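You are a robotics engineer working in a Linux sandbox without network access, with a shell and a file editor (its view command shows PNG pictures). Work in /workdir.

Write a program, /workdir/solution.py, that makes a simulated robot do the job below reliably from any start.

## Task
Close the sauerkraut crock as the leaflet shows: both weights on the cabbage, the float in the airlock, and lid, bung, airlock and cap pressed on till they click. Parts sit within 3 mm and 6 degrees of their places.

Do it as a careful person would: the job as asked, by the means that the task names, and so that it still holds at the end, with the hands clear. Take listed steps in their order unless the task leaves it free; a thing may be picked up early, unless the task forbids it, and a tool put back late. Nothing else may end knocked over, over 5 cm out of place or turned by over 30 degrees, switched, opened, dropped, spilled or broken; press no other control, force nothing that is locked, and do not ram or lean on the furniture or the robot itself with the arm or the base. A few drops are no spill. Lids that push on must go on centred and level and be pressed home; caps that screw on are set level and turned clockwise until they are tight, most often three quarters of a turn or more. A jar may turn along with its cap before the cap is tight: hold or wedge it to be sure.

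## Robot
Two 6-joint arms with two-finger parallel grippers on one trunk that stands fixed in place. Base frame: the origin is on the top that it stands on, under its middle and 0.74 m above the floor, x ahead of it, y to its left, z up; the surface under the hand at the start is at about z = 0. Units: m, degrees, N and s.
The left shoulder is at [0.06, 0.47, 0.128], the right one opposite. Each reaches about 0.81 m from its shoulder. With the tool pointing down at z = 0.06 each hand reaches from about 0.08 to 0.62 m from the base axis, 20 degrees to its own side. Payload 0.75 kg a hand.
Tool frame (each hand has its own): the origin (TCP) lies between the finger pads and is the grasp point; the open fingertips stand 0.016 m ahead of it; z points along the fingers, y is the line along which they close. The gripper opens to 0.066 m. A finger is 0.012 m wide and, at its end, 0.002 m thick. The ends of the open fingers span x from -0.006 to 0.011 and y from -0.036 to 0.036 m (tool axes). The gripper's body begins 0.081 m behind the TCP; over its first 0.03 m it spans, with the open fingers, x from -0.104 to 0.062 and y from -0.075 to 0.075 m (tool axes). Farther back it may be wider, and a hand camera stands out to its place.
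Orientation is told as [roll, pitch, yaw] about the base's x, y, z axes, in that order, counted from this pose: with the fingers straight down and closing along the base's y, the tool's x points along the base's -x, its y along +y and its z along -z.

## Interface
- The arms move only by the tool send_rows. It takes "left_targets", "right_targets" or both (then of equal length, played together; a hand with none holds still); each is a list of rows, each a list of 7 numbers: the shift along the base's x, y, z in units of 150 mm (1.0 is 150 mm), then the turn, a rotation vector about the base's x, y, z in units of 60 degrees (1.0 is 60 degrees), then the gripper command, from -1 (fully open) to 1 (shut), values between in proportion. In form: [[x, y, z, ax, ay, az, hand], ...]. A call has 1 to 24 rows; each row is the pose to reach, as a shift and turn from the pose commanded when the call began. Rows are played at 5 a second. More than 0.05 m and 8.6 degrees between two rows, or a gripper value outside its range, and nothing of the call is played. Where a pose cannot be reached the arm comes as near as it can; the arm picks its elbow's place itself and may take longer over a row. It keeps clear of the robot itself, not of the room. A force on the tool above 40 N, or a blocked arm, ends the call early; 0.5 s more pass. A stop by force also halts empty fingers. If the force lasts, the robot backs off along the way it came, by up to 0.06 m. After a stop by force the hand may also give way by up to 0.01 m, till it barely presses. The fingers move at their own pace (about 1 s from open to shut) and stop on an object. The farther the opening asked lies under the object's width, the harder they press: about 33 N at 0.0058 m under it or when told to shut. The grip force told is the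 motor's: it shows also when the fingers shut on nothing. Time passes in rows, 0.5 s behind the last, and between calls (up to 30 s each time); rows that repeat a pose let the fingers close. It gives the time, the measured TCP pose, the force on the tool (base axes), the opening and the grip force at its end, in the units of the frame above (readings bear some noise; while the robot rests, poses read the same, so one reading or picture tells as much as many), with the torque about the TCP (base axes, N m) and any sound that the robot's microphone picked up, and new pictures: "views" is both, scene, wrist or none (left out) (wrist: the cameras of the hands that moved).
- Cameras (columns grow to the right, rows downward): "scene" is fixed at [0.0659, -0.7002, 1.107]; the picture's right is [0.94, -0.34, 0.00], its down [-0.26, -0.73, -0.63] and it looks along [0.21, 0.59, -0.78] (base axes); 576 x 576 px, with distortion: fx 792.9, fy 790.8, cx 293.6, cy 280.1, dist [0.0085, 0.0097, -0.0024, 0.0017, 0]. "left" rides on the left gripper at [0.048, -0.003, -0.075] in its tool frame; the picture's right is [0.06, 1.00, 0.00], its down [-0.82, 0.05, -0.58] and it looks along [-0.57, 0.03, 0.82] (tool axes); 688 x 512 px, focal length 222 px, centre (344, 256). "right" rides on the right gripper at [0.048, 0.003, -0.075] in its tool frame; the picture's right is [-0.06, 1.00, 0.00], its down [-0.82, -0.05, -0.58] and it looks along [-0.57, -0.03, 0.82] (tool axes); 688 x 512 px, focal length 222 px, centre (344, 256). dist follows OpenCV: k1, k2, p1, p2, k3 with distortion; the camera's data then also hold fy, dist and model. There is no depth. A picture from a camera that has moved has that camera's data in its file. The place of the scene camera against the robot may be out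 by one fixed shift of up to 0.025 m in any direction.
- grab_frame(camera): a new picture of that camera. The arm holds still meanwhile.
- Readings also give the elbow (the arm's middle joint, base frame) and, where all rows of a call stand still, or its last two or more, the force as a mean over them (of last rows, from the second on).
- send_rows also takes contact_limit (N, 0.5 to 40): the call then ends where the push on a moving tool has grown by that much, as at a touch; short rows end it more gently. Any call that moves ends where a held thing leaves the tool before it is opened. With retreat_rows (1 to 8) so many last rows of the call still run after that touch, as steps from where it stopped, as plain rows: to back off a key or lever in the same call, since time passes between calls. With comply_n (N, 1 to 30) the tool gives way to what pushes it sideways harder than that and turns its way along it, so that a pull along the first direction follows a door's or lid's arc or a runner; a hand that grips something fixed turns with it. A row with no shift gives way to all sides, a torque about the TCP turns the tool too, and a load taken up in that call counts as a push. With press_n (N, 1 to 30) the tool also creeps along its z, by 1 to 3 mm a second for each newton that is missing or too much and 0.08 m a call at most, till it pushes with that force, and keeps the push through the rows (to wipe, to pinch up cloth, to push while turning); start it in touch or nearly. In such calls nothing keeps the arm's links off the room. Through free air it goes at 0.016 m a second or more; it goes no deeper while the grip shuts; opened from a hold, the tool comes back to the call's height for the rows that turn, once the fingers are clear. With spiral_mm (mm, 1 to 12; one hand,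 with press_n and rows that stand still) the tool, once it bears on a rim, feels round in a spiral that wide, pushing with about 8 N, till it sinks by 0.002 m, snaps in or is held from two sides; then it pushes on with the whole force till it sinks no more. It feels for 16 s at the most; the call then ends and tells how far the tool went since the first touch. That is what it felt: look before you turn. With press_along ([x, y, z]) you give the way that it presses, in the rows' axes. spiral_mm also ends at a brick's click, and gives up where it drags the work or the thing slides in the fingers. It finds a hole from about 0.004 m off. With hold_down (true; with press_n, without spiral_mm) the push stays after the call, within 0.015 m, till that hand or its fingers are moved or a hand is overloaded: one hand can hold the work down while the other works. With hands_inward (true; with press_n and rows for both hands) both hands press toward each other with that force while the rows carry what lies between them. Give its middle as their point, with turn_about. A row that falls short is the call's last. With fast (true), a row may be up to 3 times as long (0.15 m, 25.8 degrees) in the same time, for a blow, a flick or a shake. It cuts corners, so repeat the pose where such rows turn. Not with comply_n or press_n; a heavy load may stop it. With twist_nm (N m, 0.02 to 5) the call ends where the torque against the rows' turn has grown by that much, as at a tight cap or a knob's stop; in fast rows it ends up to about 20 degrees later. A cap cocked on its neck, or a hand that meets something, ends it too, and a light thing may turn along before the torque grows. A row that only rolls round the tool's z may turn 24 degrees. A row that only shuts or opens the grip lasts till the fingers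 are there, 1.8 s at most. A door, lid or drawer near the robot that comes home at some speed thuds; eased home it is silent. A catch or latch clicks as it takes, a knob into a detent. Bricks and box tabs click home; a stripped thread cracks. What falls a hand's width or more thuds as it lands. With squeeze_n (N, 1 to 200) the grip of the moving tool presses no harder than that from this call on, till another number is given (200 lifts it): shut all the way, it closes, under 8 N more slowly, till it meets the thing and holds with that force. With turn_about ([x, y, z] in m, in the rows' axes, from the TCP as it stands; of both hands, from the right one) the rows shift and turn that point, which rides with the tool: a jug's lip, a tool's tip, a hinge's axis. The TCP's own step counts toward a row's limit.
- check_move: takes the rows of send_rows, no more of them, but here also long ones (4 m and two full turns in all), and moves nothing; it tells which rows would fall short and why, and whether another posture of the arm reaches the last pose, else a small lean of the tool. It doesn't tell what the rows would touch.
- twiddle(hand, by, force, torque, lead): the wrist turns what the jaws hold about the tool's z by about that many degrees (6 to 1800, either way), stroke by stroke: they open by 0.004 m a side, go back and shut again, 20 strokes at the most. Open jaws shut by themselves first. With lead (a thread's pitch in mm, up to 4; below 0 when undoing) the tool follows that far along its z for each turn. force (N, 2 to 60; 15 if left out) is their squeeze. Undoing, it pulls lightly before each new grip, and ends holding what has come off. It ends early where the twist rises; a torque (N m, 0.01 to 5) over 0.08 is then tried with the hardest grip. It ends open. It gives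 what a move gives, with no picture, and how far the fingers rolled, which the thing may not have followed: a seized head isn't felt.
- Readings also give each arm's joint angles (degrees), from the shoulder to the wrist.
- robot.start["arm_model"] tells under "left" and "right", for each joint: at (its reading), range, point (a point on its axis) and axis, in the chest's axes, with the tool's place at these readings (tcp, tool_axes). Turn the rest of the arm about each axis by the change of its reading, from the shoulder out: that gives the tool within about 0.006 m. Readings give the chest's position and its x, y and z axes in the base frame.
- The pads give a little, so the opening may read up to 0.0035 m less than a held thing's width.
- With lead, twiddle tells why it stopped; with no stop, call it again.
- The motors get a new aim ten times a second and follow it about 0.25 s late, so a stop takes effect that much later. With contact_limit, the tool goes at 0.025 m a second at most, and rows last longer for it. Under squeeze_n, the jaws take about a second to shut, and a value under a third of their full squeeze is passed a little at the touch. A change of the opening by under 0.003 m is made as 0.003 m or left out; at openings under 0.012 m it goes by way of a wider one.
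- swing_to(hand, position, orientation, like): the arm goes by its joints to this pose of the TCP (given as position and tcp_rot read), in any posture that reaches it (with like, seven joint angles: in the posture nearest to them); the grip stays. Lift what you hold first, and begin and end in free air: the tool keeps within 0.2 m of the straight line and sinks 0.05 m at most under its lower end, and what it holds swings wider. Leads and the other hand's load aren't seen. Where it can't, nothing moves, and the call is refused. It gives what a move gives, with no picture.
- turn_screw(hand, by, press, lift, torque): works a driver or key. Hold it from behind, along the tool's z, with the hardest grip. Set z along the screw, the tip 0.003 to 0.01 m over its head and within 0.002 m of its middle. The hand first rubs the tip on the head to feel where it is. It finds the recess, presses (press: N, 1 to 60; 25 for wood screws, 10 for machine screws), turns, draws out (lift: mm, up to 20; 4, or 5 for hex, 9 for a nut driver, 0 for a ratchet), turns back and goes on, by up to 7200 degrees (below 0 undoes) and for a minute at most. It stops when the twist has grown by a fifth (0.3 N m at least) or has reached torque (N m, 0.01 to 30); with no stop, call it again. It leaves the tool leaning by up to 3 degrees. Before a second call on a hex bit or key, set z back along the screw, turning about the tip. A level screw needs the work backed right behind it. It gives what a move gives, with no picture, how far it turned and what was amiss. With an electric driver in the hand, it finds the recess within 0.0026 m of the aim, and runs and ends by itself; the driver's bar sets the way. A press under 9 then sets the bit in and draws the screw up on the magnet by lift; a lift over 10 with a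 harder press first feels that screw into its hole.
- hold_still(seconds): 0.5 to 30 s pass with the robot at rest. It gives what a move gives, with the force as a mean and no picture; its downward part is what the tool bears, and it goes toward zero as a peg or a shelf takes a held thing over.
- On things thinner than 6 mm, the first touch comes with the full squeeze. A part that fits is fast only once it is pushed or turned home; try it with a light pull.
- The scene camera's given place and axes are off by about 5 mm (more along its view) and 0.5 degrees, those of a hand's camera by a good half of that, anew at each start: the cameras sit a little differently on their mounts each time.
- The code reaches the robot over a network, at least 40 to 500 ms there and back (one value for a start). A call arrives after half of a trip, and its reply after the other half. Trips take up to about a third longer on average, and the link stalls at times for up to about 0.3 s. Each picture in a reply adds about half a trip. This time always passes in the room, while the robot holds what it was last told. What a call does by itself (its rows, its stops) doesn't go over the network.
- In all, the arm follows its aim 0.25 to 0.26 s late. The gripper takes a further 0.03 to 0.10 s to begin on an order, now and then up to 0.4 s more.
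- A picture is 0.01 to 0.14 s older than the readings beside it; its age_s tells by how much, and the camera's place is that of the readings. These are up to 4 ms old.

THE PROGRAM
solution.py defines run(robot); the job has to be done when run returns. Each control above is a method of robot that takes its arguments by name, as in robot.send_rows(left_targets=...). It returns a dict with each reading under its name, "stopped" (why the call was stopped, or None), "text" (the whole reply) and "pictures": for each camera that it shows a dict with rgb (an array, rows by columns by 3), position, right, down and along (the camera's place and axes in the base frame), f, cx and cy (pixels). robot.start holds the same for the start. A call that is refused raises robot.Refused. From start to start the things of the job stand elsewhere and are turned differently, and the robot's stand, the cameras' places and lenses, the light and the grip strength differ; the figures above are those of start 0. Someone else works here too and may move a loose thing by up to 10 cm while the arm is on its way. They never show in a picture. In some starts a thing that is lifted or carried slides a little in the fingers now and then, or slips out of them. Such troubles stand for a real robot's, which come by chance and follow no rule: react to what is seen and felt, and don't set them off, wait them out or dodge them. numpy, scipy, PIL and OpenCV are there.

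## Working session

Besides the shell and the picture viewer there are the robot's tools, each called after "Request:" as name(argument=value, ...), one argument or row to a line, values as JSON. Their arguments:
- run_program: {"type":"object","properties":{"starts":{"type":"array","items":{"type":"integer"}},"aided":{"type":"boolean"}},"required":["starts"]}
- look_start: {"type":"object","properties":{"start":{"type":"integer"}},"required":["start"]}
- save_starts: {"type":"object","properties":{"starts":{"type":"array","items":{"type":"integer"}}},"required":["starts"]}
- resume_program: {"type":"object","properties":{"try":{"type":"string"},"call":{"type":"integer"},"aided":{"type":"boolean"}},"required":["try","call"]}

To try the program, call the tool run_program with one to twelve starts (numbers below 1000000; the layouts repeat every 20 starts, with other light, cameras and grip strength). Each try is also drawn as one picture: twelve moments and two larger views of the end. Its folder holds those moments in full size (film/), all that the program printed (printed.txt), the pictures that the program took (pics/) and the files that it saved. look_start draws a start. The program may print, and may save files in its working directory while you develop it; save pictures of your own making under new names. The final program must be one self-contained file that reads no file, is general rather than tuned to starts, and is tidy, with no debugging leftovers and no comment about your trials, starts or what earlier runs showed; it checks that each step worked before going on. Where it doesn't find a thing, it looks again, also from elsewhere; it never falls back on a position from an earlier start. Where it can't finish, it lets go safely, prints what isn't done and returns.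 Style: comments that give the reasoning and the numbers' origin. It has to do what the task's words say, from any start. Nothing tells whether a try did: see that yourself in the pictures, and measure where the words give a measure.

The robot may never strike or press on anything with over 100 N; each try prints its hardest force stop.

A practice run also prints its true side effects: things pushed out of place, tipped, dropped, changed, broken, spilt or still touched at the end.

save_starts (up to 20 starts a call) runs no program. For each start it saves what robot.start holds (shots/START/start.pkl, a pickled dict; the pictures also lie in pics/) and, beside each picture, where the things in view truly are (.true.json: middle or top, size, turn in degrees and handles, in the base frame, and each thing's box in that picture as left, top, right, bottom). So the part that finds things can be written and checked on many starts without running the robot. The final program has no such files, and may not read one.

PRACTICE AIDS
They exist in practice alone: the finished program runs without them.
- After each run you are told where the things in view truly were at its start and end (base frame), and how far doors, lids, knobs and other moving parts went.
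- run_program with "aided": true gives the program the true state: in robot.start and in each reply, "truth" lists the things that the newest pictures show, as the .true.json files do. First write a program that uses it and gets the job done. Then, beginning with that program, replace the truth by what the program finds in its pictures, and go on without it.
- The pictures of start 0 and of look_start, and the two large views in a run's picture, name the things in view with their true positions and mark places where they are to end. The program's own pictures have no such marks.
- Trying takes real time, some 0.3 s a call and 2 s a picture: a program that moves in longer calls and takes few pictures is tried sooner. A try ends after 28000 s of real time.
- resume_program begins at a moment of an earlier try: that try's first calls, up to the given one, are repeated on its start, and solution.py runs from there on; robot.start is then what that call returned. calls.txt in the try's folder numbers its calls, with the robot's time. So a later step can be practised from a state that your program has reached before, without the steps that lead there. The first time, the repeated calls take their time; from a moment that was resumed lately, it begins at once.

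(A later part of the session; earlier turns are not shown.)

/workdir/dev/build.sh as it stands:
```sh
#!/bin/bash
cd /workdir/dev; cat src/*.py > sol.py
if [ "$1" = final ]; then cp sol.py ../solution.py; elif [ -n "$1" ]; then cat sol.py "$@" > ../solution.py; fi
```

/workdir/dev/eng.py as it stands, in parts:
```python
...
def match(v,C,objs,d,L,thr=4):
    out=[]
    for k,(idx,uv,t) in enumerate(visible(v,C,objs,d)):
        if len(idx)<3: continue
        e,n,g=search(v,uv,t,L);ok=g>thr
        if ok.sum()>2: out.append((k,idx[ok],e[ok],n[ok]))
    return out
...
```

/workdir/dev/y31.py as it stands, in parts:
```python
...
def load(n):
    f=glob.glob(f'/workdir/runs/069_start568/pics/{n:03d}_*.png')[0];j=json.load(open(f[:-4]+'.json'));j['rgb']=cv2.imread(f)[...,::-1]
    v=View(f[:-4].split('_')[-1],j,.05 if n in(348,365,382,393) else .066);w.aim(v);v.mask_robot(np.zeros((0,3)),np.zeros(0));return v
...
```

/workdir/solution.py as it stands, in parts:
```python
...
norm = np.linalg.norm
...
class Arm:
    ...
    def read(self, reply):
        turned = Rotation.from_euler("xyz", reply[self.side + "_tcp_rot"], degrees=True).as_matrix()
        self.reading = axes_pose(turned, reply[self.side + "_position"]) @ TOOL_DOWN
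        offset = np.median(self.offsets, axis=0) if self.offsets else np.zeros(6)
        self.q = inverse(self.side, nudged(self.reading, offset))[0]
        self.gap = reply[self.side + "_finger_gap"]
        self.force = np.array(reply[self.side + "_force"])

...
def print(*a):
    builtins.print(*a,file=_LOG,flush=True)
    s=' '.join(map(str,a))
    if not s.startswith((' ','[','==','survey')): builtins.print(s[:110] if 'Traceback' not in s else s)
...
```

Request:
run_program(
  starts=[680,681,682,683,684,686,688,689,692,695,697,699],
  aided=true,
)

```text
start 680: the program ran to its end; ended at 745 s after 404 calls; force stops 0; side effects: none; picture: runs/071_start680/film.png
truly, at the start (base frame, m): sauerkraut crock middle [0.341, 0.085, 0.068], turned 61.0 degrees; crock weight middle [0.341, 0.34, 0.016], turned 21.0 degrees; crock weight middle [0.481, 0.448, 0.016], turned -11.0 degrees; airlock float middle [0.205, 0.469, 0.018], turned -35.0 degrees; crock lid middle [0.29, -0.219, 0.018], turned 116.0 degrees; rubber bung middle [0.361, 0.486, 0.013], turned -116.0 degrees; airlock cup middle [0.5, 0.171, 0.019], turned 73.0 degrees; airlock cap middle [0.568, -0.052, 0.008], turned -35.0 degrees; leaflet middle [0.69, 0.277, 0.133], turned -84.0 degrees; mason jar middle [0.7, -0.24, 0.063], turned -99.0 degrees
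truly, at the end (base frame, m): sauerkraut crock middle [0.341, 0.084, 0.068], turned 61.0 degrees; airlock float middle [0.341, 0.084, 0.207], turned 64.0 degrees; crock lid middle [0.341, 0.084, 0.145], turned -94.0 degrees; rubber bung middle [0.341, 0.084, 0.162], turned -177.0 degrees; airlock cup middle [0.341, 0.084, 0.192], turned 121.0 degrees; airlock cap middle [0.341, 0.084, 0.226], turned 15.0 degrees; canning jar middle [0.7, -0.47, 0.083], turned -77.0 degrees
Setback: the weight doesn't show where it was
Setback: the weight doesn't show where it was
Setback: the lid doesn't show where it was
Setback: the bung doesn't show where it was
Setback: the airlock doesn't show where it was
Setback: the float doesn't show where it was
Setback: the cap doesn't show where it was
The crock is closed.
END MB 281 cpu 60 t 745.4 calls 405

start 681: the program ran to its end; ended at 850 s after 455 calls; force stops 0; side effects: none; picture: runs/071_start681/film.png
truly, at the start (base frame, m): sauerkraut crock middle [0.27, -0.017, 0.068], turned -96.0 degrees; crock weight middle [0.158, 0.263, 0.016], turned -49.0 degrees; crock weight middle [0.381, 0.202, 0.016], turned -50.0 degrees; airlock float middle [0.467, 0.056, 0.018], turned 6.0 degrees; crock lid middle [0.255, -0.289, 0.018], turned 30.0 degrees; rubber bung middle [0.213, 0.371, 0.013], turned -44.0 degrees; airlock cup middle [0.452, -0.017, 0.019], turned -152.0 degrees; airlock cap middle [0.56, 0.063, 0.008], turned 166.0 degrees; leaflet middle [0.667, 0.36, 0.133], turned -88.0 degrees
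truly, at the end (base frame, m): sauerkraut crock middle [0.27, -0.017, 0.068], turned -96.0 degrees; crock lid middle [0.27, -0.017, 0.145], turned 59.0 degrees; rubber bung middle [0.27, -0.017, 0.162], turned 156.0 degrees; airlock cup middle [0.27, -0.017, 0.192], turned -101.0 degrees; airlock cap middle [0.27, -0.017, 0.226], turned 147.0 degrees; leaflet middle [0.667, 0.36, 0.133], turned -88.0 degrees; canning jar middle [0.7, -0.52, 0.083], turned -77.0 degrees
Setback: the weight doesn't show where it was
Setback: the weight doesn't show where it was
Setback: the weight doesn't show where it was
Setback: the lid doesn't show where it was
Setback: the bung doesn't show where it was
Setback: the airlock doesn't show where it was
aside airlock
Setback: the float doesn't show where it was
Setback: the cap doesn't show where it was
The crock is closed.
END MB 301 cpu 82 t 849.9 calls 456

start 682: the program ran to its end; ended at 976 s after 466 calls; force stops 0; side effects: none; picture: runs/071_start682/film.png
truly, at the start (base frame, m): sauerkraut crock middle [0.193, 0.019, 0.068], turned 139.0 degrees; crock weight middle [0.434, 0.137, 0.016], turned 179.0 degrees; crock weight middle [0.394, -0.021, 0.016], turned 180.0 degrees; airlock float middle [0.315, 0.347, 0.018], turned -90.0 degrees; crock lid middle [0.31, -0.225, 0.018], turned -150.0 degrees; rubber bung middle [0.388, 0.278, 0.013], turned -162.0 degrees; airlock cup middle [0.569, -0.031, 0.019], turned 68.0 degrees; airlock cap middle [0.527, -0.308, 0.008], turned 157.0 degrees; leaflet middle [0.633, 0.245, 0.133], turned -88.0 degrees
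truly, at the end (base frame, m): sauerkraut crock middle [0.193, 0.019, 0.068], turned 139.0 degrees; airlock float middle [0.192, 0.019, 0.207], turned -129.0 degrees; crock lid middle [0.193, 0.019, 0.145], turned -118.0 degrees; rubber bung middle [0.193, 0.019, 0.162], turned 116.0 degrees; airlock cup middle [0.193, 0.019, 0.192], turned -99.0 degrees; airlock cap middle [0.193, 0.019, 0.226], turned -144.0 degrees; leaflet middle [0.633, 0.245, 0.133], turned -88.0 degrees; canning jar middle [0.7, -0.52, 0.083], turned -77.0 degrees
Setback: the weight doesn't show where it was
Setback: the left arm was stopped: stopped in row 4 (left hand): the held thing left the tool; the commanded p
Setback: the weight doesn't show where it was
Setback: the right arm was stopped: stopped in row 10 (right hand): the held thing left the tool; the commande
Setback: the lid doesn't show where it was
Setback: the bung doesn't show where it was
Setback: the airlock doesn't show where it was
Setback: the float doesn't show where it was
Setback: the cap doesn't show where it was
The crock is closed.
END MB 306 cpu 74 t 976.1 calls 467

start 683: the program ran to its end; ended at 767 s after 420 calls; force stops 0; side effects: none; picture: runs/071_start683/film.png
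truly, at the start (base frame, m): sauerkraut crock middle [0.178, 0.088, 0.068], turned 77.0 degrees; crock weight middle [0.26, 0.29, 0.016], turned -89.0 degrees; crock weight middle [0.357, 0.145, 0.016], turned 175.0 degrees; airlock float middle [0.403, 0.334, 0.018], turned 122.0 degrees; crock lid middle [0.243, -0.232, 0.018], turned 137.0 degrees; rubber bung middle [0.34, 0.221, 0.013], turned 10.0 degrees; airlock cup middle [0.608, 0.036, 0.019], turned 151.0 degrees; airlock cap middle [0.508, -0.253, 0.008], turned -171.0 degrees; mason jar middle [0.65, -0.24, 0.063], turned -99.0 degrees; leaflet middle [0.633, 0.354, 0.133], turned -85.0 degrees
truly, at the end (base frame, m): sauerkraut crock middle [0.178, 0.088, 0.068], turned 77.0 degrees; airlock float middle [0.179, 0.087, 0.207], turned 85.0 degrees; crock lid middle [0.178, 0.088, 0.145], turned 36.0 degrees; rubber bung middle [0.178, 0.088, 0.162], turned -10.0 degrees; airlock cup middle [0.178, 0.088, 0.192], turned 129.0 degrees; airlock cap middle [0.178, 0.088, 0.226], turned 154.0 degrees; leaflet middle [0.633, 0.354, 0.133], turned -85.0 degrees; canning jar middle [0.65, -0.47, 0.083], turned -77.0 degrees; mason jar middle [0.662, -0.35, 0.063], turned -88.0 degrees
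Setback: the weight doesn't show where it was
Setback: the weight doesn't show where it was
Setback: the lid doesn't show where it was
Setback: the bung doesn't show where it was
aside airlock
Setback: the float doesn't show where it was
Setback: the cap doesn't show where it was
The crock is closed.
END MB 279 cpu 77 t 767.4 calls 421

start 684: the program ran to its end; ended at 801 s after 424 calls; force stops 0; side effects: none; picture: runs/071_start684/film.png
truly, at the start (base frame, m): sauerkraut crock middle [0.33, 0.027, 0.068], turned 93.0 degrees; crock weight middle [0.255, 0.352, 0.016], turned -55.0 degrees; crock weight middle [0.343, 0.228, 0.016], turned -10.0 degrees; airlock float middle [0.476, 0.177, 0.018], turned 129.0 degrees; crock lid middle [0.236, -0.205, 0.018], turned -124.0 degrees; rubber bung middle [0.174, -0.002, 0.013], turned 107.0 degrees; airlock cup middle [0.434, -0.35, 0.019], turned -71.0 degrees; airlock cap middle [0.481, 0.024, 0.008], turned 81.0 degrees; leaflet middle [0.635, 0.276, 0.133], turned -91.0 degrees; mason jar middle [0.65, -0.34, 0.063], turned -99.0 degrees
truly, at the end (base frame, m): sauerkraut crock middle [0.33, 0.027, 0.068], turned 93.0 degrees; airlock float middle [0.33, 0.026, 0.207], turned 89.0 degrees; crock lid middle [0.33, 0.027, 0.145], turned 16.0 degrees; rubber bung middle [0.33, 0.027, 0.162], turned 98.0 degrees; airlock cup middle [0.33, 0.027, 0.192], turned -112.0 degrees; airlock cap middle [0.33, 0.027, 0.226], turned 50.0 degrees; canning jar middle [0.65, -0.57, 0.083], turned -77.0 degrees; mason jar middle [0.662, -0.45, 0.063], turned -88.0 degrees; mason jar middle [0.65, -0.34, 0.063], turned -99.0 degrees; leaflet middle [0.635, 0.276, 0.133], turned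 -91.0 degrees
Setback: the weight doesn't show where it was
Setback: the weight doesn't show where it was
Setback: the lid doesn't show where it was
Setback: the bung doesn't show where it was
Setback: the airlock doesn't show where it was
Setback: the float doesn't show where it was
Setback: the cap doesn't show where it was
The crock is closed.
END MB 288 cpu 68 t 801.0 calls 425

start 686: the program ran to its end; ended at 788 s after 412 calls; force stops 0; side effects: none; picture: runs/071_start686/film.png
truly, at the start (base frame, m): sauerkraut crock middle [0.197, -0.115, 0.068], turned 8.0 degrees; crock weight middle [0.262, 0.123, 0.016], turned -159.0 degrees; crock weight middle [0.396, 0.298, 0.016], turned 32.0 degrees; airlock float middle [0.216, 0.296, 0.018], turned -71.0 degrees; crock lid middle [0.504, -0.1, 0.018], turned -88.0 degrees; rubber bung middle [0.41, 0.147, 0.013], turned 26.0 degrees; airlock cup middle [0.351, -0.008, 0.019], turned 129.0 degrees; airlock cap middle [0.262, -0.404, 0.008], turned 9.0 degrees; leaflet middle [0.591, 0.225, 0.133], turned -93.0 degrees
truly, at the end (base frame, m): sauerkraut crock middle [0.197, -0.115, 0.068], turned 8.0 degrees; airlock float middle [0.196, -0.116, 0.207], turned 30.0 degrees; crock lid middle [0.197, -0.115, 0.145], turned -96.0 degrees; rubber bung middle [0.197, -0.115, 0.162], turned -3.0 degrees; airlock cup middle [0.197, -0.115, 0.192], turned -114.0 degrees; airlock cap middle [0.197, -0.115, 0.226], turned 24.0 degrees; mason jar middle [0.6, -0.39, 0.063], turned -99.0 degrees; mason jar middle [0.612, -0.5, 0.063], turned -88.0 degrees; canning jar middle [0.6, -0.62, 0.083], turned -77.0 degrees; leaflet middle [0.591, 0.225, 0.133], turned -93.0 degrees
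Setback: the weight doesn't show where it was
Setback: the lid doesn't show where it was
Setback: the bung doesn't show where it was
Setback: the airlock doesn't show where it was
Setback: the float doesn't show where it was
Setback: the cap doesn't show where it was
The crock is closed.
END MB 274 cpu 60 t 788.1 calls 413

start 688: the program ran to its end; ended at 914 s after 454 calls; force stops 0; side effects: none; picture: runs/071_start688/film.png
truly, at the start (base frame, m): sauerkraut crock middle [0.384, 0.288, 0.068], turned 9.0 degrees; crock weight middle [0.404, 0.476, 0.016], turned -137.0 degrees; crock weight middle [0.422, 0.037, 0.016], turned 179.0 degrees; airlock float middle [0.186, 0.329, 0.018], turned 172.0 degrees; crock lid middle [0.271, -0.227, 0.018], turned 114.0 degrees; rubber bung middle [0.31, 0.11, 0.013], turned 156.0 degrees; airlock cup middle [0.649, -0.094, 0.019], turned -128.0 degrees; airlock cap middle [0.482, -0.25, 0.008], turned -82.0 degrees; leaflet middle [0.661, 0.323, 0.133], turned -92.0 degrees
truly, at the end (base frame, m): sauerkraut crock middle [0.384, 0.288, 0.068], turned 9.0 degrees; crock lid middle [0.384, 0.288, 0.145], turned 54.0 degrees; rubber bung middle [0.384, 0.288, 0.162], turned -135.0 degrees; airlock cup middle [0.384, 0.288, 0.192], turned 170.0 degrees; airlock cap middle [0.384, 0.288, 0.226], turned 28.0 degrees; leaflet middle [0.661, 0.323, 0.133], turned -92.0 degrees; canning jar middle [0.7, -0.52, 0.083], turned -77.0 degrees
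Setback: the weight doesn't show where it was
Setback: the weight doesn't show where it was
Setback: the lid doesn't show where it was
Setback: the bung doesn't show where it was
aside airlock
Setback: the float doesn't show where it was
Setback: the cap doesn't show where it was
aside cap
The crock is closed.
END MB 276 cpu 80 t 914.4 calls 455

start 689: the program ran to its end; ended at 953 s after 423 calls; force stops 0; side effects: none; picture: runs/071_start689/film.png
truly, at the start (base frame, m): sauerkraut crock middle [0.342, 0.059, 0.068], turned -137.0 degrees; crock weight middle [0.421, 0.485, 0.016], turned 19.0 degrees; crock weight middle [0.433, 0.272, 0.016], turned 138.0 degrees; airlock float middle [0.242, 0.302, 0.018], turned 48.0 degrees; crock lid middle [0.206, -0.252, 0.018], turned -166.0 degrees; rubber bung middle [0.3, 0.303, 0.013], turned 153.0 degrees; airlock cup middle [0.544, -0.005, 0.019], turned 177.0 degrees; airlock cap middle [0.479, -0.235, 0.008], turned -173.0 degrees
truly, at the end (base frame, m): sauerkraut crock middle [0.342, 0.059, 0.068], turned -137.0 degrees; airlock float middle [0.342, 0.058, 0.207], turned 159.0 degrees; crock lid middle [0.342, 0.059, 0.145], turned -27.0 degrees; rubber bung middle [0.342, 0.059, 0.162], turned 124.0 degrees; airlock cup middle [0.342, 0.059, 0.192], turned 173.0 degrees; airlock cap middle [0.342, 0.059, 0.226], turned -33.0 degrees; canning jar middle [0.7, -0.52, 0.083], turned -77.0 degrees
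Setback: the weight doesn't show where it was
Setback: the weight doesn't show where it was
Setback: the lid doesn't show where it was
Setback: the bung doesn't show where it was
aside airlock
Setback: the float doesn't show where it was
Setback: the cap doesn't show where it was
The crock is closed.
END MB 280 cpu 70 t 952.6 calls 424

start 692: the program ran to its end; ended at 753 s after 407 calls; force stops 0; side effects: none; picture: runs/071_start692/film.png
truly, at the start (base frame, m): sauerkraut crock middle [0.292, -0.023, 0.068], turned -146.0 degrees; crock weight middle [0.33, 0.489, 0.016], turned 134.0 degrees; crock weight middle [0.334, 0.156, 0.016], turned 1.0 degrees; airlock float middle [0.277, 0.24, 0.018], turned 54.0 degrees; crock lid middle [0.359, -0.287, 0.018], turned -162.0 degrees; rubber bung middle [0.168, 0.226, 0.013], turned -88.0 degrees; airlock cup middle [0.604, -0.077, 0.019], turned 32.0 degrees; airlock cap middle [0.54, -0.238, 0.008], turned -66.0 degrees; leaflet middle [0.602, 0.244, 0.133], turned -100.0 degrees; mason jar middle [0.65, -0.29, 0.063], turned -99.0 degrees
truly, at the end (base frame, m): sauerkraut crock middle [0.292, -0.023, 0.068], turned -146.0 degrees; airlock float middle [0.291, -0.021, 0.207], turned 41.0 degrees; crock lid middle [0.292, -0.023, 0.145], turned 167.0 degrees; rubber bung middle [0.292, -0.023, 0.162], turned -87.0 degrees; airlock cup middle [0.292, -0.023, 0.192], turned -109.0 degrees; airlock cap middle [0.292, -0.023, 0.226], turned 24.0 degrees; canning jar middle [0.65, -0.52, 0.083], turned -77.0 degrees; leaflet middle [0.602, 0.244, 0.133], turned -100.0 degrees; mason jar middle [0.662, -0.4, 0.063], turned -88.0 degrees; mason jar middle [0.65, -0.29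, 0.063], turned -99.0 degrees
Setback: the weight doesn't show where it was
Setback: the weight doesn't show where it was
Setback: the lid doesn't show where it was
Setback: the bung doesn't show where it was
Setback: the airlock doesn't show where it was
Setback: the float doesn't show where it was
Setback: the cap doesn't show where it was
The crock is closed.
END MB 285 cpu 67 t 752.8 calls 408

start 695: the program ran to its end; ended at 824 s after 446 calls; force stops 0; side effects: none; picture: runs/071_start695/film.png
truly, at the start (base frame, m): sauerkraut crock middle [0.32, 0.044, 0.068], turned -84.0 degrees; crock weight middle [0.321, 0.39, 0.016], turned -3.0 degrees; crock weight middle [0.372, 0.215, 0.016], turned -60.0 degrees; airlock float middle [0.496, 0.128, 0.018], turned -54.0 degrees; crock lid middle [0.192, -0.219, 0.018], turned 115.0 degrees; rubber bung middle [0.466, 0.339, 0.013], turned -65.0 degrees; airlock cup middle [0.182, 0.065, 0.019], turned -112.0 degrees; airlock cap middle [0.498, -0.186, 0.008], turned 134.0 degrees; leaflet middle [0.633, 0.208, 0.133], turned -88.0 degrees
truly, at the end (base frame, m): sauerkraut crock middle [0.32, 0.044, 0.068], turned -84.0 degrees; airlock float middle [0.32, 0.044, 0.207], turned -73.0 degrees; crock lid middle [0.32, 0.044, 0.145], turned -15.0 degrees; rubber bung middle [0.32, 0.044, 0.162], turned -80.0 degrees; airlock cup middle [0.32, 0.044, 0.192], turned 122.0 degrees; airlock cap middle [0.32, 0.044, 0.226], turned 84.0 degrees; canning jar middle [0.65, -0.52, 0.083], turned -77.0 degrees; mason jar middle [0.662, -0.4, 0.063], turned -88.0 degrees; mason jar middle [0.65, -0.29, 0.063], turned -99.0 degrees; leaflet middle [0.633, 0.208, 0.133], turned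 -88.0 degrees
Setback: the weight doesn't show where it was
Setback: the weight doesn't show where it was
Setback: the weight doesn't show where it was
Setback: the lid doesn't show where it was
Setback: the bung doesn't show where it was
Setback: the airlock doesn't show where it was
aside airlock
Setback: the float doesn't show where it was
Setback: the cap doesn't show where it was
The crock is closed.
END MB 297 cpu 77 t 823.6 calls 447

start 697: the program ran to its end; ended at 615 s after 215 calls; force stops 0; side effects: kraut airlock on the floor; picture: runs/071_start697/film.png
truly, at the start (base frame, m): sauerkraut crock middle [0.478, -0.013, 0.068], turned -19.0 degrees; crock weight middle [0.178, 0.296, 0.016], turned -121.0 degrees; crock weight middle [0.225, 0.461, 0.016], turned 108.0 degrees; airlock float middle [0.277, 0.185, 0.018], turned 140.0 degrees; crock lid middle [0.206, -0.224, 0.018], turned -100.0 degrees; rubber bung middle [0.325, 0.363, 0.013], turned 177.0 degrees; airlock cup middle [0.245, -0.034, 0.019], turned 130.0 degrees; airlock cap middle [0.456, -0.19, 0.008], turned -120.0 degrees; leaflet middle [0.528, 0.406, 0.133], turned -85.0 degrees; mason jar middle [0.6, -0.29, 0.063], turned -99.0 degrees
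truly, at the end (base frame, m): sauerkraut crock middle [0.478, -0.013, 0.068], turned -19.0 degrees; crock weight middle [0.264, -0.057, 0.02], turned 75.0 degrees; crock weight middle [0.503, 0.006, 0.114], turned -50.0 degrees; airlock float middle [0.277, 0.185, 0.018], turned 140.0 degrees; crock lid middle [0.206, -0.224, 0.018], turned -100.0 degrees; rubber bung middle [0.325, 0.363, 0.013], turned 177.0 degrees; airlock cap middle [0.456, -0.19, 0.008], turned -120.0 degrees; leaflet middle [0.528, 0.406, 0.133], turned -85.0 degrees; canning jar middle [0.6, -0.52, 0.083], turned -77.0 degrees; mason jar middle [0.612, -0.4, 0.063], turned -88.0 degrees; mason jar middle [0.6, -0.29, 0.063], turned -99.0 degrees
Setback: the weight doesn't show where it was
Setback: the weight doesn't show where it was
Setback: the left arm was stopped: stopped in row 10 (left hand): the held thing left the tool; the commanded 
Setback: the weight doesn't show where it was
Setback: the weight lies where neither hand can take it to its place
Setback: the weight lies where neither hand can take it to its place
Setback: the weight lies where neither hand can take it to its place
Setback: the weight lies where neither hand can take it to its place
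Setback: the weight lies where neither hand can take it to its place
Setback: the weight lies where neither hand can take it to its place
Not done: the weight isn't in its place; the lid isn't in its place; the bung isn't in its place; the airlock 
END MB 319 cpu 82 t 614.9 calls 216

start 699: the program ran to its end; ended at 957 s after 503 calls; force stops 0; side effects: none; picture: runs/071_start699/film.png
truly, at the start (base frame, m): sauerkraut crock middle [0.359, -0.086, 0.068], turned 178.0 degrees; crock weight middle [0.307, 0.186, 0.016], turned 15.0 degrees; crock weight middle [0.318, 0.377, 0.016], turned 97.0 degrees; airlock float middle [0.475, 0.044, 0.018], turned 157.0 degrees; crock lid middle [0.332, -0.366, 0.018], turned 175.0 degrees; rubber bung middle [0.512, 0.288, 0.013], turned 81.0 degrees; airlock cup middle [0.613, -0.219, 0.019], turned 136.0 degrees; airlock cap middle [0.546, -0.35, 0.008], turned -137.0 degrees; leaflet middle [0.684, 0.18, 0.133], turned -91.0 degrees
truly, at the end (base frame, m): sauerkraut crock middle [0.359, -0.085, 0.068], turned 178.0 degrees; airlock float middle [0.36, -0.086, 0.207], turned -161.0 degrees; crock lid middle [0.359, -0.085, 0.145], turned -153.0 degrees; rubber bung middle [0.359, -0.085, 0.162], turned -78.0 degrees; airlock cup middle [0.359, -0.085, 0.192], turned -109.0 degrees; airlock cap middle [0.359, -0.085, 0.226], turned -107.0 degrees
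Setback: the weight doesn't show where it was
Setback: the left arm was stopped: stopped in row 7 (left hand): the held thing left the tool; the commanded p
Setback: the weight doesn't show where it was
Setback: the lid doesn't show where it was
Setback: the bung doesn't show where it was
Setback: the airlock doesn't show where it was
aside airlock
Setback: the float doesn't show where it was
Setback: the cap doesn't show where it was
The crock is closed.
END MB 320 cpu 88 t 956.6 calls 504
```

```bash
cd /workdir/runs; echo "misjudged searches:"; grep -H "found \[" 071_*/detail.txt | sed 's/\/detail.txt://' | awk '{split($NF,a,"/"); d=a[1]-a[2]; if (d<0) d=-d; if (d>90) d=180-d; n[$4]++; if ($5=="askew") ask[$4]++; if (d>12) {bad[$4]++; print}} END {for (k in n) print k, n[k], "bad", bad[k]+0, "askew", ask[k]+0}' | cut -c1-150; echo; grep -v "lower\|cand" 071_start697/detail.txt | sed -n '12,75p' | cut -c1-210
```

```text
misjudged searches:
071_start697   found [126..166] weight level [255. -70.   8.] err[ -3.5 -13.4  -4.6] tilt 0.0/140
071_start697   found [173..176] weight level [262. -53.   8.] err[ 3.1  2.3 -4.6] tilt 0.0/140
071_start697   found [180..183] weight level [262. -53.   8.] err[ 3.2  2.8 -4.6] tilt 0.0/140
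071_start697   found [187..190] weight level [262. -53.   8.] err[ 2.9  2.7 -4.6] tilt 0.0/140
071_start697   found [194..197] weight level [262. -54.   8.] err[ 2.9  1.8 -4.6] tilt 0.0/140
071_start697   found [201..204] weight level [262. -54.   8.] err[ 2.7  1.5 -4.7] tilt 0.0/140
071_start697   found [208..211] weight level [262. -53.   8.] err[ 3.1  2.7 -4.6] tilt 0.0/140
bung 11 bad 0 askew 0
cap 11 bad 0 askew 0
weight 35 bad 7 askew 0
lid 11 bad 0 askew 0
airlock 8 bad 0 askew 0
float 11 bad 0 askew 0

   MOVE weight [32.4 26.2  0. ]
== take weight left  2.9 lean 30 at [209. 326.   7.] to [483. -10.  99.]
[36] t125 look l gap 27.0 | weight err[36.4 29.  -1.2] tilt 0.2/0 sup None
Setback: the weight doesn't show where it was
   found [40..43] weight level [177. 300.   7.] err[ 3.2  0.8 -0.9] tilt 0.0/0
== take weight left  3.0 lean 30 at [234. 464.   7.] to [483. -10.  99.]
[48] t162 look l gap 27.0 | weight err[ 3.6  1.2 -1. ] tilt 0.2/0 sup 0.85
[50] t164 look l gap 27.0 | weight err[ 3.7  1.  -1. ] tilt 0.1/0 sup 0.87
[59] t178 look l gap 13.4 | held weight err[ 2.7  1.  -1.6] tilt 0.7/1 sup 0.84 slid [-0.  0. -0.]mm [ 0.3 -0.2  0. ]deg
== insert weight at 98.9 q [-45.  41.  51.  -4.  60.   7.] lean 29
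[63] t193 look l gap 13.4 | crock err[5.2 2.5 0.4] tilt 0.3/0 sup 0.9 | held weight err[6.  2.5 1.3] tilt 0.6/2 sup 0.72 slid [ 0.6  0.9 -2.6]mm [ 0.1 -0.1 -0.5]deg
[69] t202 look l gap 13.4 | crock err[5.2 2.4 0.3] tilt 0.2/0 sup 0.88 | held weight err[5.6 3.2 1. ] tilt 0.2/1 sup 0.76 slid [-0.1 -0.1 -0.1]mm [-0.  -0.1 -0.1]deg
[90] t237 look l gap 65.9 | weight err[ 4.4  3.2 -0.1] tilt 0.2/0 sup 0.82
   sits weight True [-0.1 -0.6 -0.3]mm [ -0.2  -0.  -49.7]deg
   MOVE weight [20.3 70.   0. ]
== take weight left  5.4 lean 30 at [197. 370.   7.] to [483. -11.  99.]
[94] t248 look l gap 27.0 | weight err[23.  70.3 -0.9] tilt 0.0/0 sup None
Setback: the weight doesn't show where it was
   found [98..101] weight level [177. 299.   7.] err[ 3.9  0.6 -0.9] tilt 0.1/0
== take weight left  4.1 lean 30 at [177. 299.   7.] to [483. -10.  99.]
[105] t280 look l gap 27.0 | weight err[ 3.8  0.5 -0.9] tilt 0.2/0 sup 0.97
[107] t282 look l gap 27.0 | weight err[ 3.7  0.5 -1. ] tilt 0.4/0 sup 0.94
[115] t295 look l gap 13.4 | held weight err[ 3.3  0.9 -1.2] tilt 0.8/1 sup 0.83 slid [-0.1  0.   0. ]mm [-0.2  0.1 -0.1]deg
== insert weight at 98.9 q [-51.  40.  52.  -0.  59.  -1.] lean 30
  [117] send_rows: stopped in row 10 (left hand): the held thing left the tool; the commanded pose is now the measured one []
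Setback: the left arm was stopped: stopped in row 10 (left hand): the held thing left the tool; the commanded pose is now the measured one
  [119] send_rows: None ['heard: thud, thud']
   glide miss [-6.2  9.8 10.6]mm [-1.4 -1.   0.4]deg F[ 1.2 -2.1 -1.3]
[125] t326 look r gap 65.9 | crock err[5.1 2.4 0.4] tilt 0.2/0 sup 0.99
   found [126..166] weight level [255. -70.   8.] err[ -3.5 -13.4  -4.6] tilt 0.0/140
== take weight right  8.1 lean 20 at [255. -70.   8.] to [154.  95.   0.]
[169] t486 look r gap 27.0 | weight err[ -3.3 -13.5  -4.6] tilt 0.0/140 sup None
Setback: the weight doesn't show where it was
   found [173..176] weight level [262. -53.   8.] err[ 3.1  2.3 -4.6] tilt 0.0/140
Setback: the weight lies where neither hand can take it to its place
   found [180..183] weight level [262. -53.   8.] err[ 3.2  2.8 -4.6] tilt 0.0/140
Setback: the weight lies where neither hand can take it to its place
   found [187..190] weight level [262. -53.   8.] err[ 2.9  2.7 -4.6] tilt 0.0/140
Setback: the weight lies where neither hand can take it to its place
   found [194..197] weight level [262. -54.   8.] err[ 2.9  1.8 -4.6] tilt 0.0/140
Setback: the weight lies where neither hand can take it to its place
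   found [201..204] weight level [262. -54.   8.] err[ 2.7  1.5 -4.7] tilt 0.0/140
Setback: the weight lies where neither hand can take it to its place
   found [208..211] weight level [262. -53.   8.] err[ 3.1  2.7 -4.6] tilt 0.0/140
Setback: the weight lies where neither hand can take it to its place
Not done: the weight isn't in its place; the lid isn't in its place; the bung isn't in its place; the airlock isn't in its place; the float isn't in its place; the cap isn't in its place.
END MB 319 cpu 82 t 614.9 calls 216
```

View /workdir/runs/071_start697/film.png

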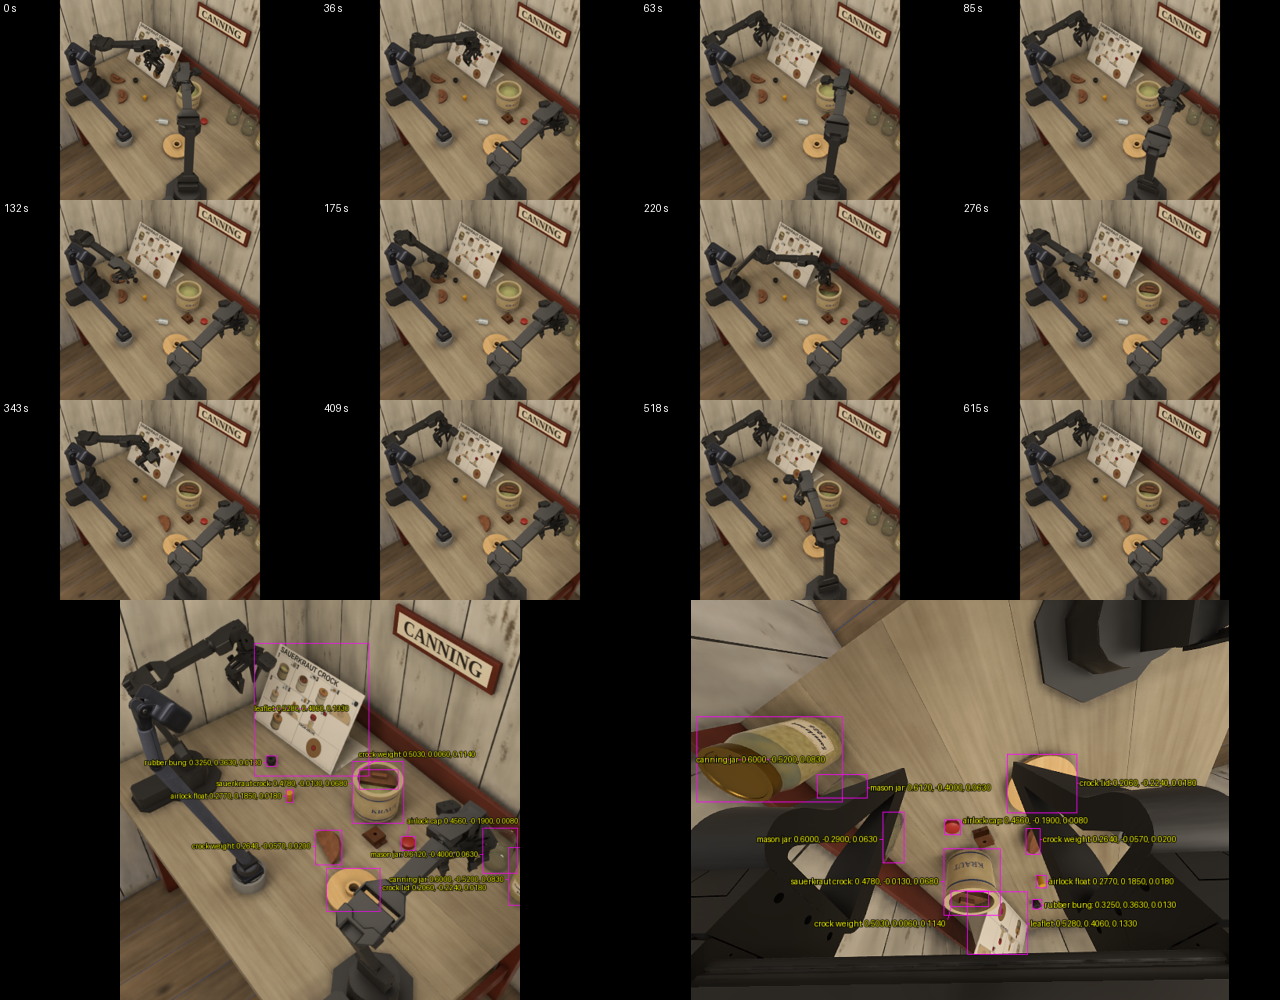

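```bash
cd /workdir/dev && cat > y32.py <<'EOF'
import glob,pickle,re,numpy as np,os
for d in sorted(glob.glob('/workdir/runs/0[2-7]*')):
    if not os.path.exists(d+'/detail.txt'): continue
    T=open(d+'/detail.txt').read().split('\n')
    ev=[(i,int(re.match(r'\s*\[(\d+)\]',l).group(1))) for i,l in enumerate(T) if 'send_rows' in l and 'left the tool' in l and l.lstrip().startswith('[')]
    if not ev or 'P_DROP' in open(d+'/solution.py').read() or 'DROP' in ''.join(T): continue
    L=pickle.load(open(d+'/log.pkl','rb'))
    for i,n in ev:
        tk=[l for l in T[:i] if l.startswith('== take')][-1].split()
        side=tk[3];r=L[n][2];p=np.array(r[side+'_position'])
        tr=[t for t in L[0][2].get('truth',[]) if t['name']=='sauerkraut crock']
        dc=np.linalg.norm(p[:2]-tr[0]['centre'][:2]) if tr else -1
        f=[l for l in T[i:] if 'found [' in l and tk[2] in l]
        print(d[-12:],tk[2].ljust(7),f'z {p[2]:.2f} from crock {dc:.2f}',(f[0].split(']',1)[1][:75] if f else '-'),'| closed' if 'The crock is closed.' in T else '| NOT')
EOF
python y32.py
```

```text
024_start255 weight  z 0.21 from crock 0.17  weight level [368. 209.   7.] err[ 0.3 -2.  -1. ] tilt 0.1/0 | closed
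025_start300 lid     z 0.08 from crock 0.30  lid level [ 287. -218.   19.] err[-3.8 -1.   0.5] tilt 0.1/0 | closed
026_start331 weight  z 0.09 from crock 0.22  weight level [401. 180.   8.] err[-0.7 -1.  -0.6] tilt 0.1/0 | closed
026_start336 lid     z 0.09 from crock 0.26  lid level [ 184. -307.   19.] err[ 2.5 -0.8  0.8] tilt 0.1/0 | closedTraceback (most recent call last):
  File "/workdir/dev/y32.py", line 7, in <module>
    L=pickle.load(open(d+'/log.pkl','rb'))
                  ~~~~^^^^^^^^^^^^^^^^^^^
FileNotFoundError: [Errno 2] No such file or directory: '/workdir/runs/026_start338/log.pkl'
```

```bash
cd /workdir/dev && sed -i "s|if not os.path.exists(d+'/detail.txt'): continue|if not os.path.exists(d+'/detail.txt') or not os.path.exists(d+'/log.pkl'): continue|" y32.py && python y32.py; ls -d /workdir/runs/0[2-7]*/log.pkl | wc -l
```

```text
024_start255 weight  z 0.21 from crock 0.17  weight level [368. 209.   7.] err[ 0.3 -2.  -1. ] tilt 0.1/0 | closed
025_start300 lid     z 0.08 from crock 0.30  lid level [ 287. -218.   19.] err[-3.8 -1.   0.5] tilt 0.1/0 | closed
026_start331 weight  z 0.09 from crock 0.22  weight level [401. 180.   8.] err[-0.7 -1.  -0.6] tilt 0.1/0 | closed
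026_start336 lid     z 0.09 from crock 0.26  lid level [ 184. -307.   19.] err[ 2.5 -0.8  0.8] tilt 0.1/0 | closed
026_start348 weight  z 0.08 from crock 0.20  weight level [397. 483.   8.] err[-4.6  3.  -0.6] tilt 0.0/0 | closed
028_start375 airlock z 0.11 from crock 0.26  airlock level [177. 357.  19.] err[ 3.1  1.1 -0.3] tilt 90.0/90 | closed
029_start367 airlock z 0.08 from crock 0.27  airlock level [ 452. -153.   18.] err[ 2.8 -0.1 -0.5] tilt 90.1/90 | closed
029_start367 airlock z 0.11 from crock 0.24  airlock level [ 154. -202.   19.] err[ 2.7  1.6 -0.4] tilt 89.9/90 | closed
029_start372 weight  z 0.18 from crock 0.17  weight level [343. 137.   7.] err[ 2.2 -0.3 -0.7] tilt 0.1/0 | closed
029_start372 weight  z 0.09 from crock 0.17  weight level [347. 131.   8.] err[ 2.9  0.4 -0.7] tilt 0.1/0 | closed
029_start393 weight  z 0.09 from crock 0.25  weight level [ 73. 131.   7.] err[ 1.6  0.5 -1.1] tilt 0.1/0 | closed
029_start393 lid     z 0.08 from crock 0.41  lid level [ 299. -464.   18.] err[ 0.  -0.9  0.3] tilt 0.0/0 | closed
030_start385 weight  z 0.08 from crock 0.23  weight level [158. 200.   8.] err[ 0.6 -1.8 -0.7] tilt 0.0/0 | closed
030_start385 weight  z 0.08 from crock 0.24  weight level [157. 198.   8.] err[ 0.3 -1.9 -0.7] tilt 0.1/0 | closed
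030_start396 weight  z 0.09 from crock 0.19  weight level [332. 113.   7.] err[ 2.7  1.1 -0.7] tilt 0.0/0 | NOT
032_start414 airlock z 0.08 from crock 0.42  airlock level [ 574. -182.   18.] err[-2.4  2.8 -0.6] tilt 90.0/90 | closed
033_start428 weight  z 0.08 from crock 0.20  weight level [397. 484.   8.] err[-3.5  4.3 -0.7] tilt 0.1/0 | closed
033_start428 weight  z 0.20 from crock 0.20  weight level [418.  41.   7.] err[ 0.1  3.1 -0.7] tilt 0.1/0 | closed
036_start474 weight  z 0.08 from crock 0.20  weight level [329.  23.   7.] err[-8.8 -0.2 -0.8] tilt 0.1/0 | closed
037_start474 weight  z 0.09 from crock 0.27  weight level [389.  85.   7.] err[-2.   3.9 -0.7] tilt 0.1/0 | closed
051_start480 airlock z 0.11 from crock 0.17  airlock level [485. 151.  19.] err[-2.2  0.2 -0.3] tilt 89.9/90 | closed
051_start492 weight  z 0.11 from crock 0.51  weight level [344. 497.   7.] err[ 4.1  0.9 -0.8] tilt 0.0/0 | NOT
052_start492 lid     z 0.14 from crock 0.27  lid level [ 362. -280.   18.] err[2.1 0.4 0. ] tilt 0.2/0 | closed
052_start497 weight  z 0.16 from crock 0.43  weight level [189. 284.   7.] err[ 3.5  0.7 -0.8] tilt 0.0/0 | closed
053_start488 lid     z 0.10 from crock 0.52  lid level [ 271. -227.   18.] err[0.  1.9 0.1] tilt 0.2/0 | closed
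053_start615 weight  z 0.17 from crock 0.34  weight level [327. 371.   7.] err[ 0.8 -0.9 -0.7] tilt 0.1/0 | closed
059_start617 lid     z 0.08 from crock 0.33  lid level [ 212. -224.   18.] err[5.5 0.4 0. ] tilt 0.2/0 | NOT
062_start631 lid     z 0.09 from crock 0.22  lid level [ 286. -236.   18.] err[-0.  -1.6  0.1] tilt 0.1/0 | closed
062_start636 weight  z 0.18 from crock 0.03  weight level [325. -70. 142.] err[-5.3 -2.1 36. ] tilt 0.1/0 | NOT
065_start649 weight  z 0.18 from crock 0.03  weight level [332.  86. 143.] err[17.9 42.1 36.5] tilt 0.2/0 | NOT
067_start662 airlock z 0.12 from crock 0.37  airlock level [624. -77.  18.] err[-6.1  2.7 -0.9] tilt 90.1/90 | closed
067_start663 airlock z 0.07 from crock 0.43  airlock level [639.  31.  18.] err[20.3 -7.7 -0.6] tilt 89.9/90 | closed
071_start682 weight  z 0.11 from crock 0.27  weight level [432. 134.   7.] err[-2.6  2.3 -0.7] tilt 0.1/0 | closed
071_start682 weight  z 0.08 from crock 0.20  weight level [391. -10.   8.] err[-4.5  1.3 -0.7] tilt 0.1/0 | closed
071_start697 weight  z 0.24 from crock 0.06  weight level [255. -70.   8.] err[ -3.5 -13.4  -4.6] tilt 0.0/140 | NOT
071_start699 weight  z 0.08 from crock 0.46  weight level [326. 377.   7.] err[-0.6  0.7 -0.8] tilt 0.0/0 | closed
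215
```

```bash
cd /workdir/dev && cp -r src src_v13 && cat w_blind.py && ./build.sh w_log.py w_blind.py
```

```text
# ---- practice only: now and then a wanted part is not recognised although it is there
_rngl=np.random.default_rng(int(time.time()*1e3)%2**31);BLIND=Counter()
_look4=Job.look
def look4(self,arm,*wanted):
    caller=sys._getframe(1).f_code.co_name
    for p in wanted:
        key=caller,len(self.fitted),p.shape.name,bool(arm.load)
        if not BLIND[key] and _rngl.random()<(.04 if caller=='take' else .14 if arm.load else .4):
            BLIND[key]=1;print('BLIND',*key);_t=self.world.track
            self.world.track=lambda v,q,*a: None if q is p else _t(v,q,*a)
            try: return _look4(self,arm,*wanted)
            finally: del self.world.track
    return _look4(self,arm,*wanted)
Job.look=look4
_inside=Job.find_float
def inside(self,view,step):
    print('== inside');r=_inside(self,view,step);print('inside',bool(r),r and self.robot.err(FLOAT,r.pose));return r
Job.find_float=inside
_pr=print
def print(*a):
    if str(a[0]).startswith('Setback') and "show where it was" in str(a[0]): return _pr(' ',*a)
    _pr(*a)
```

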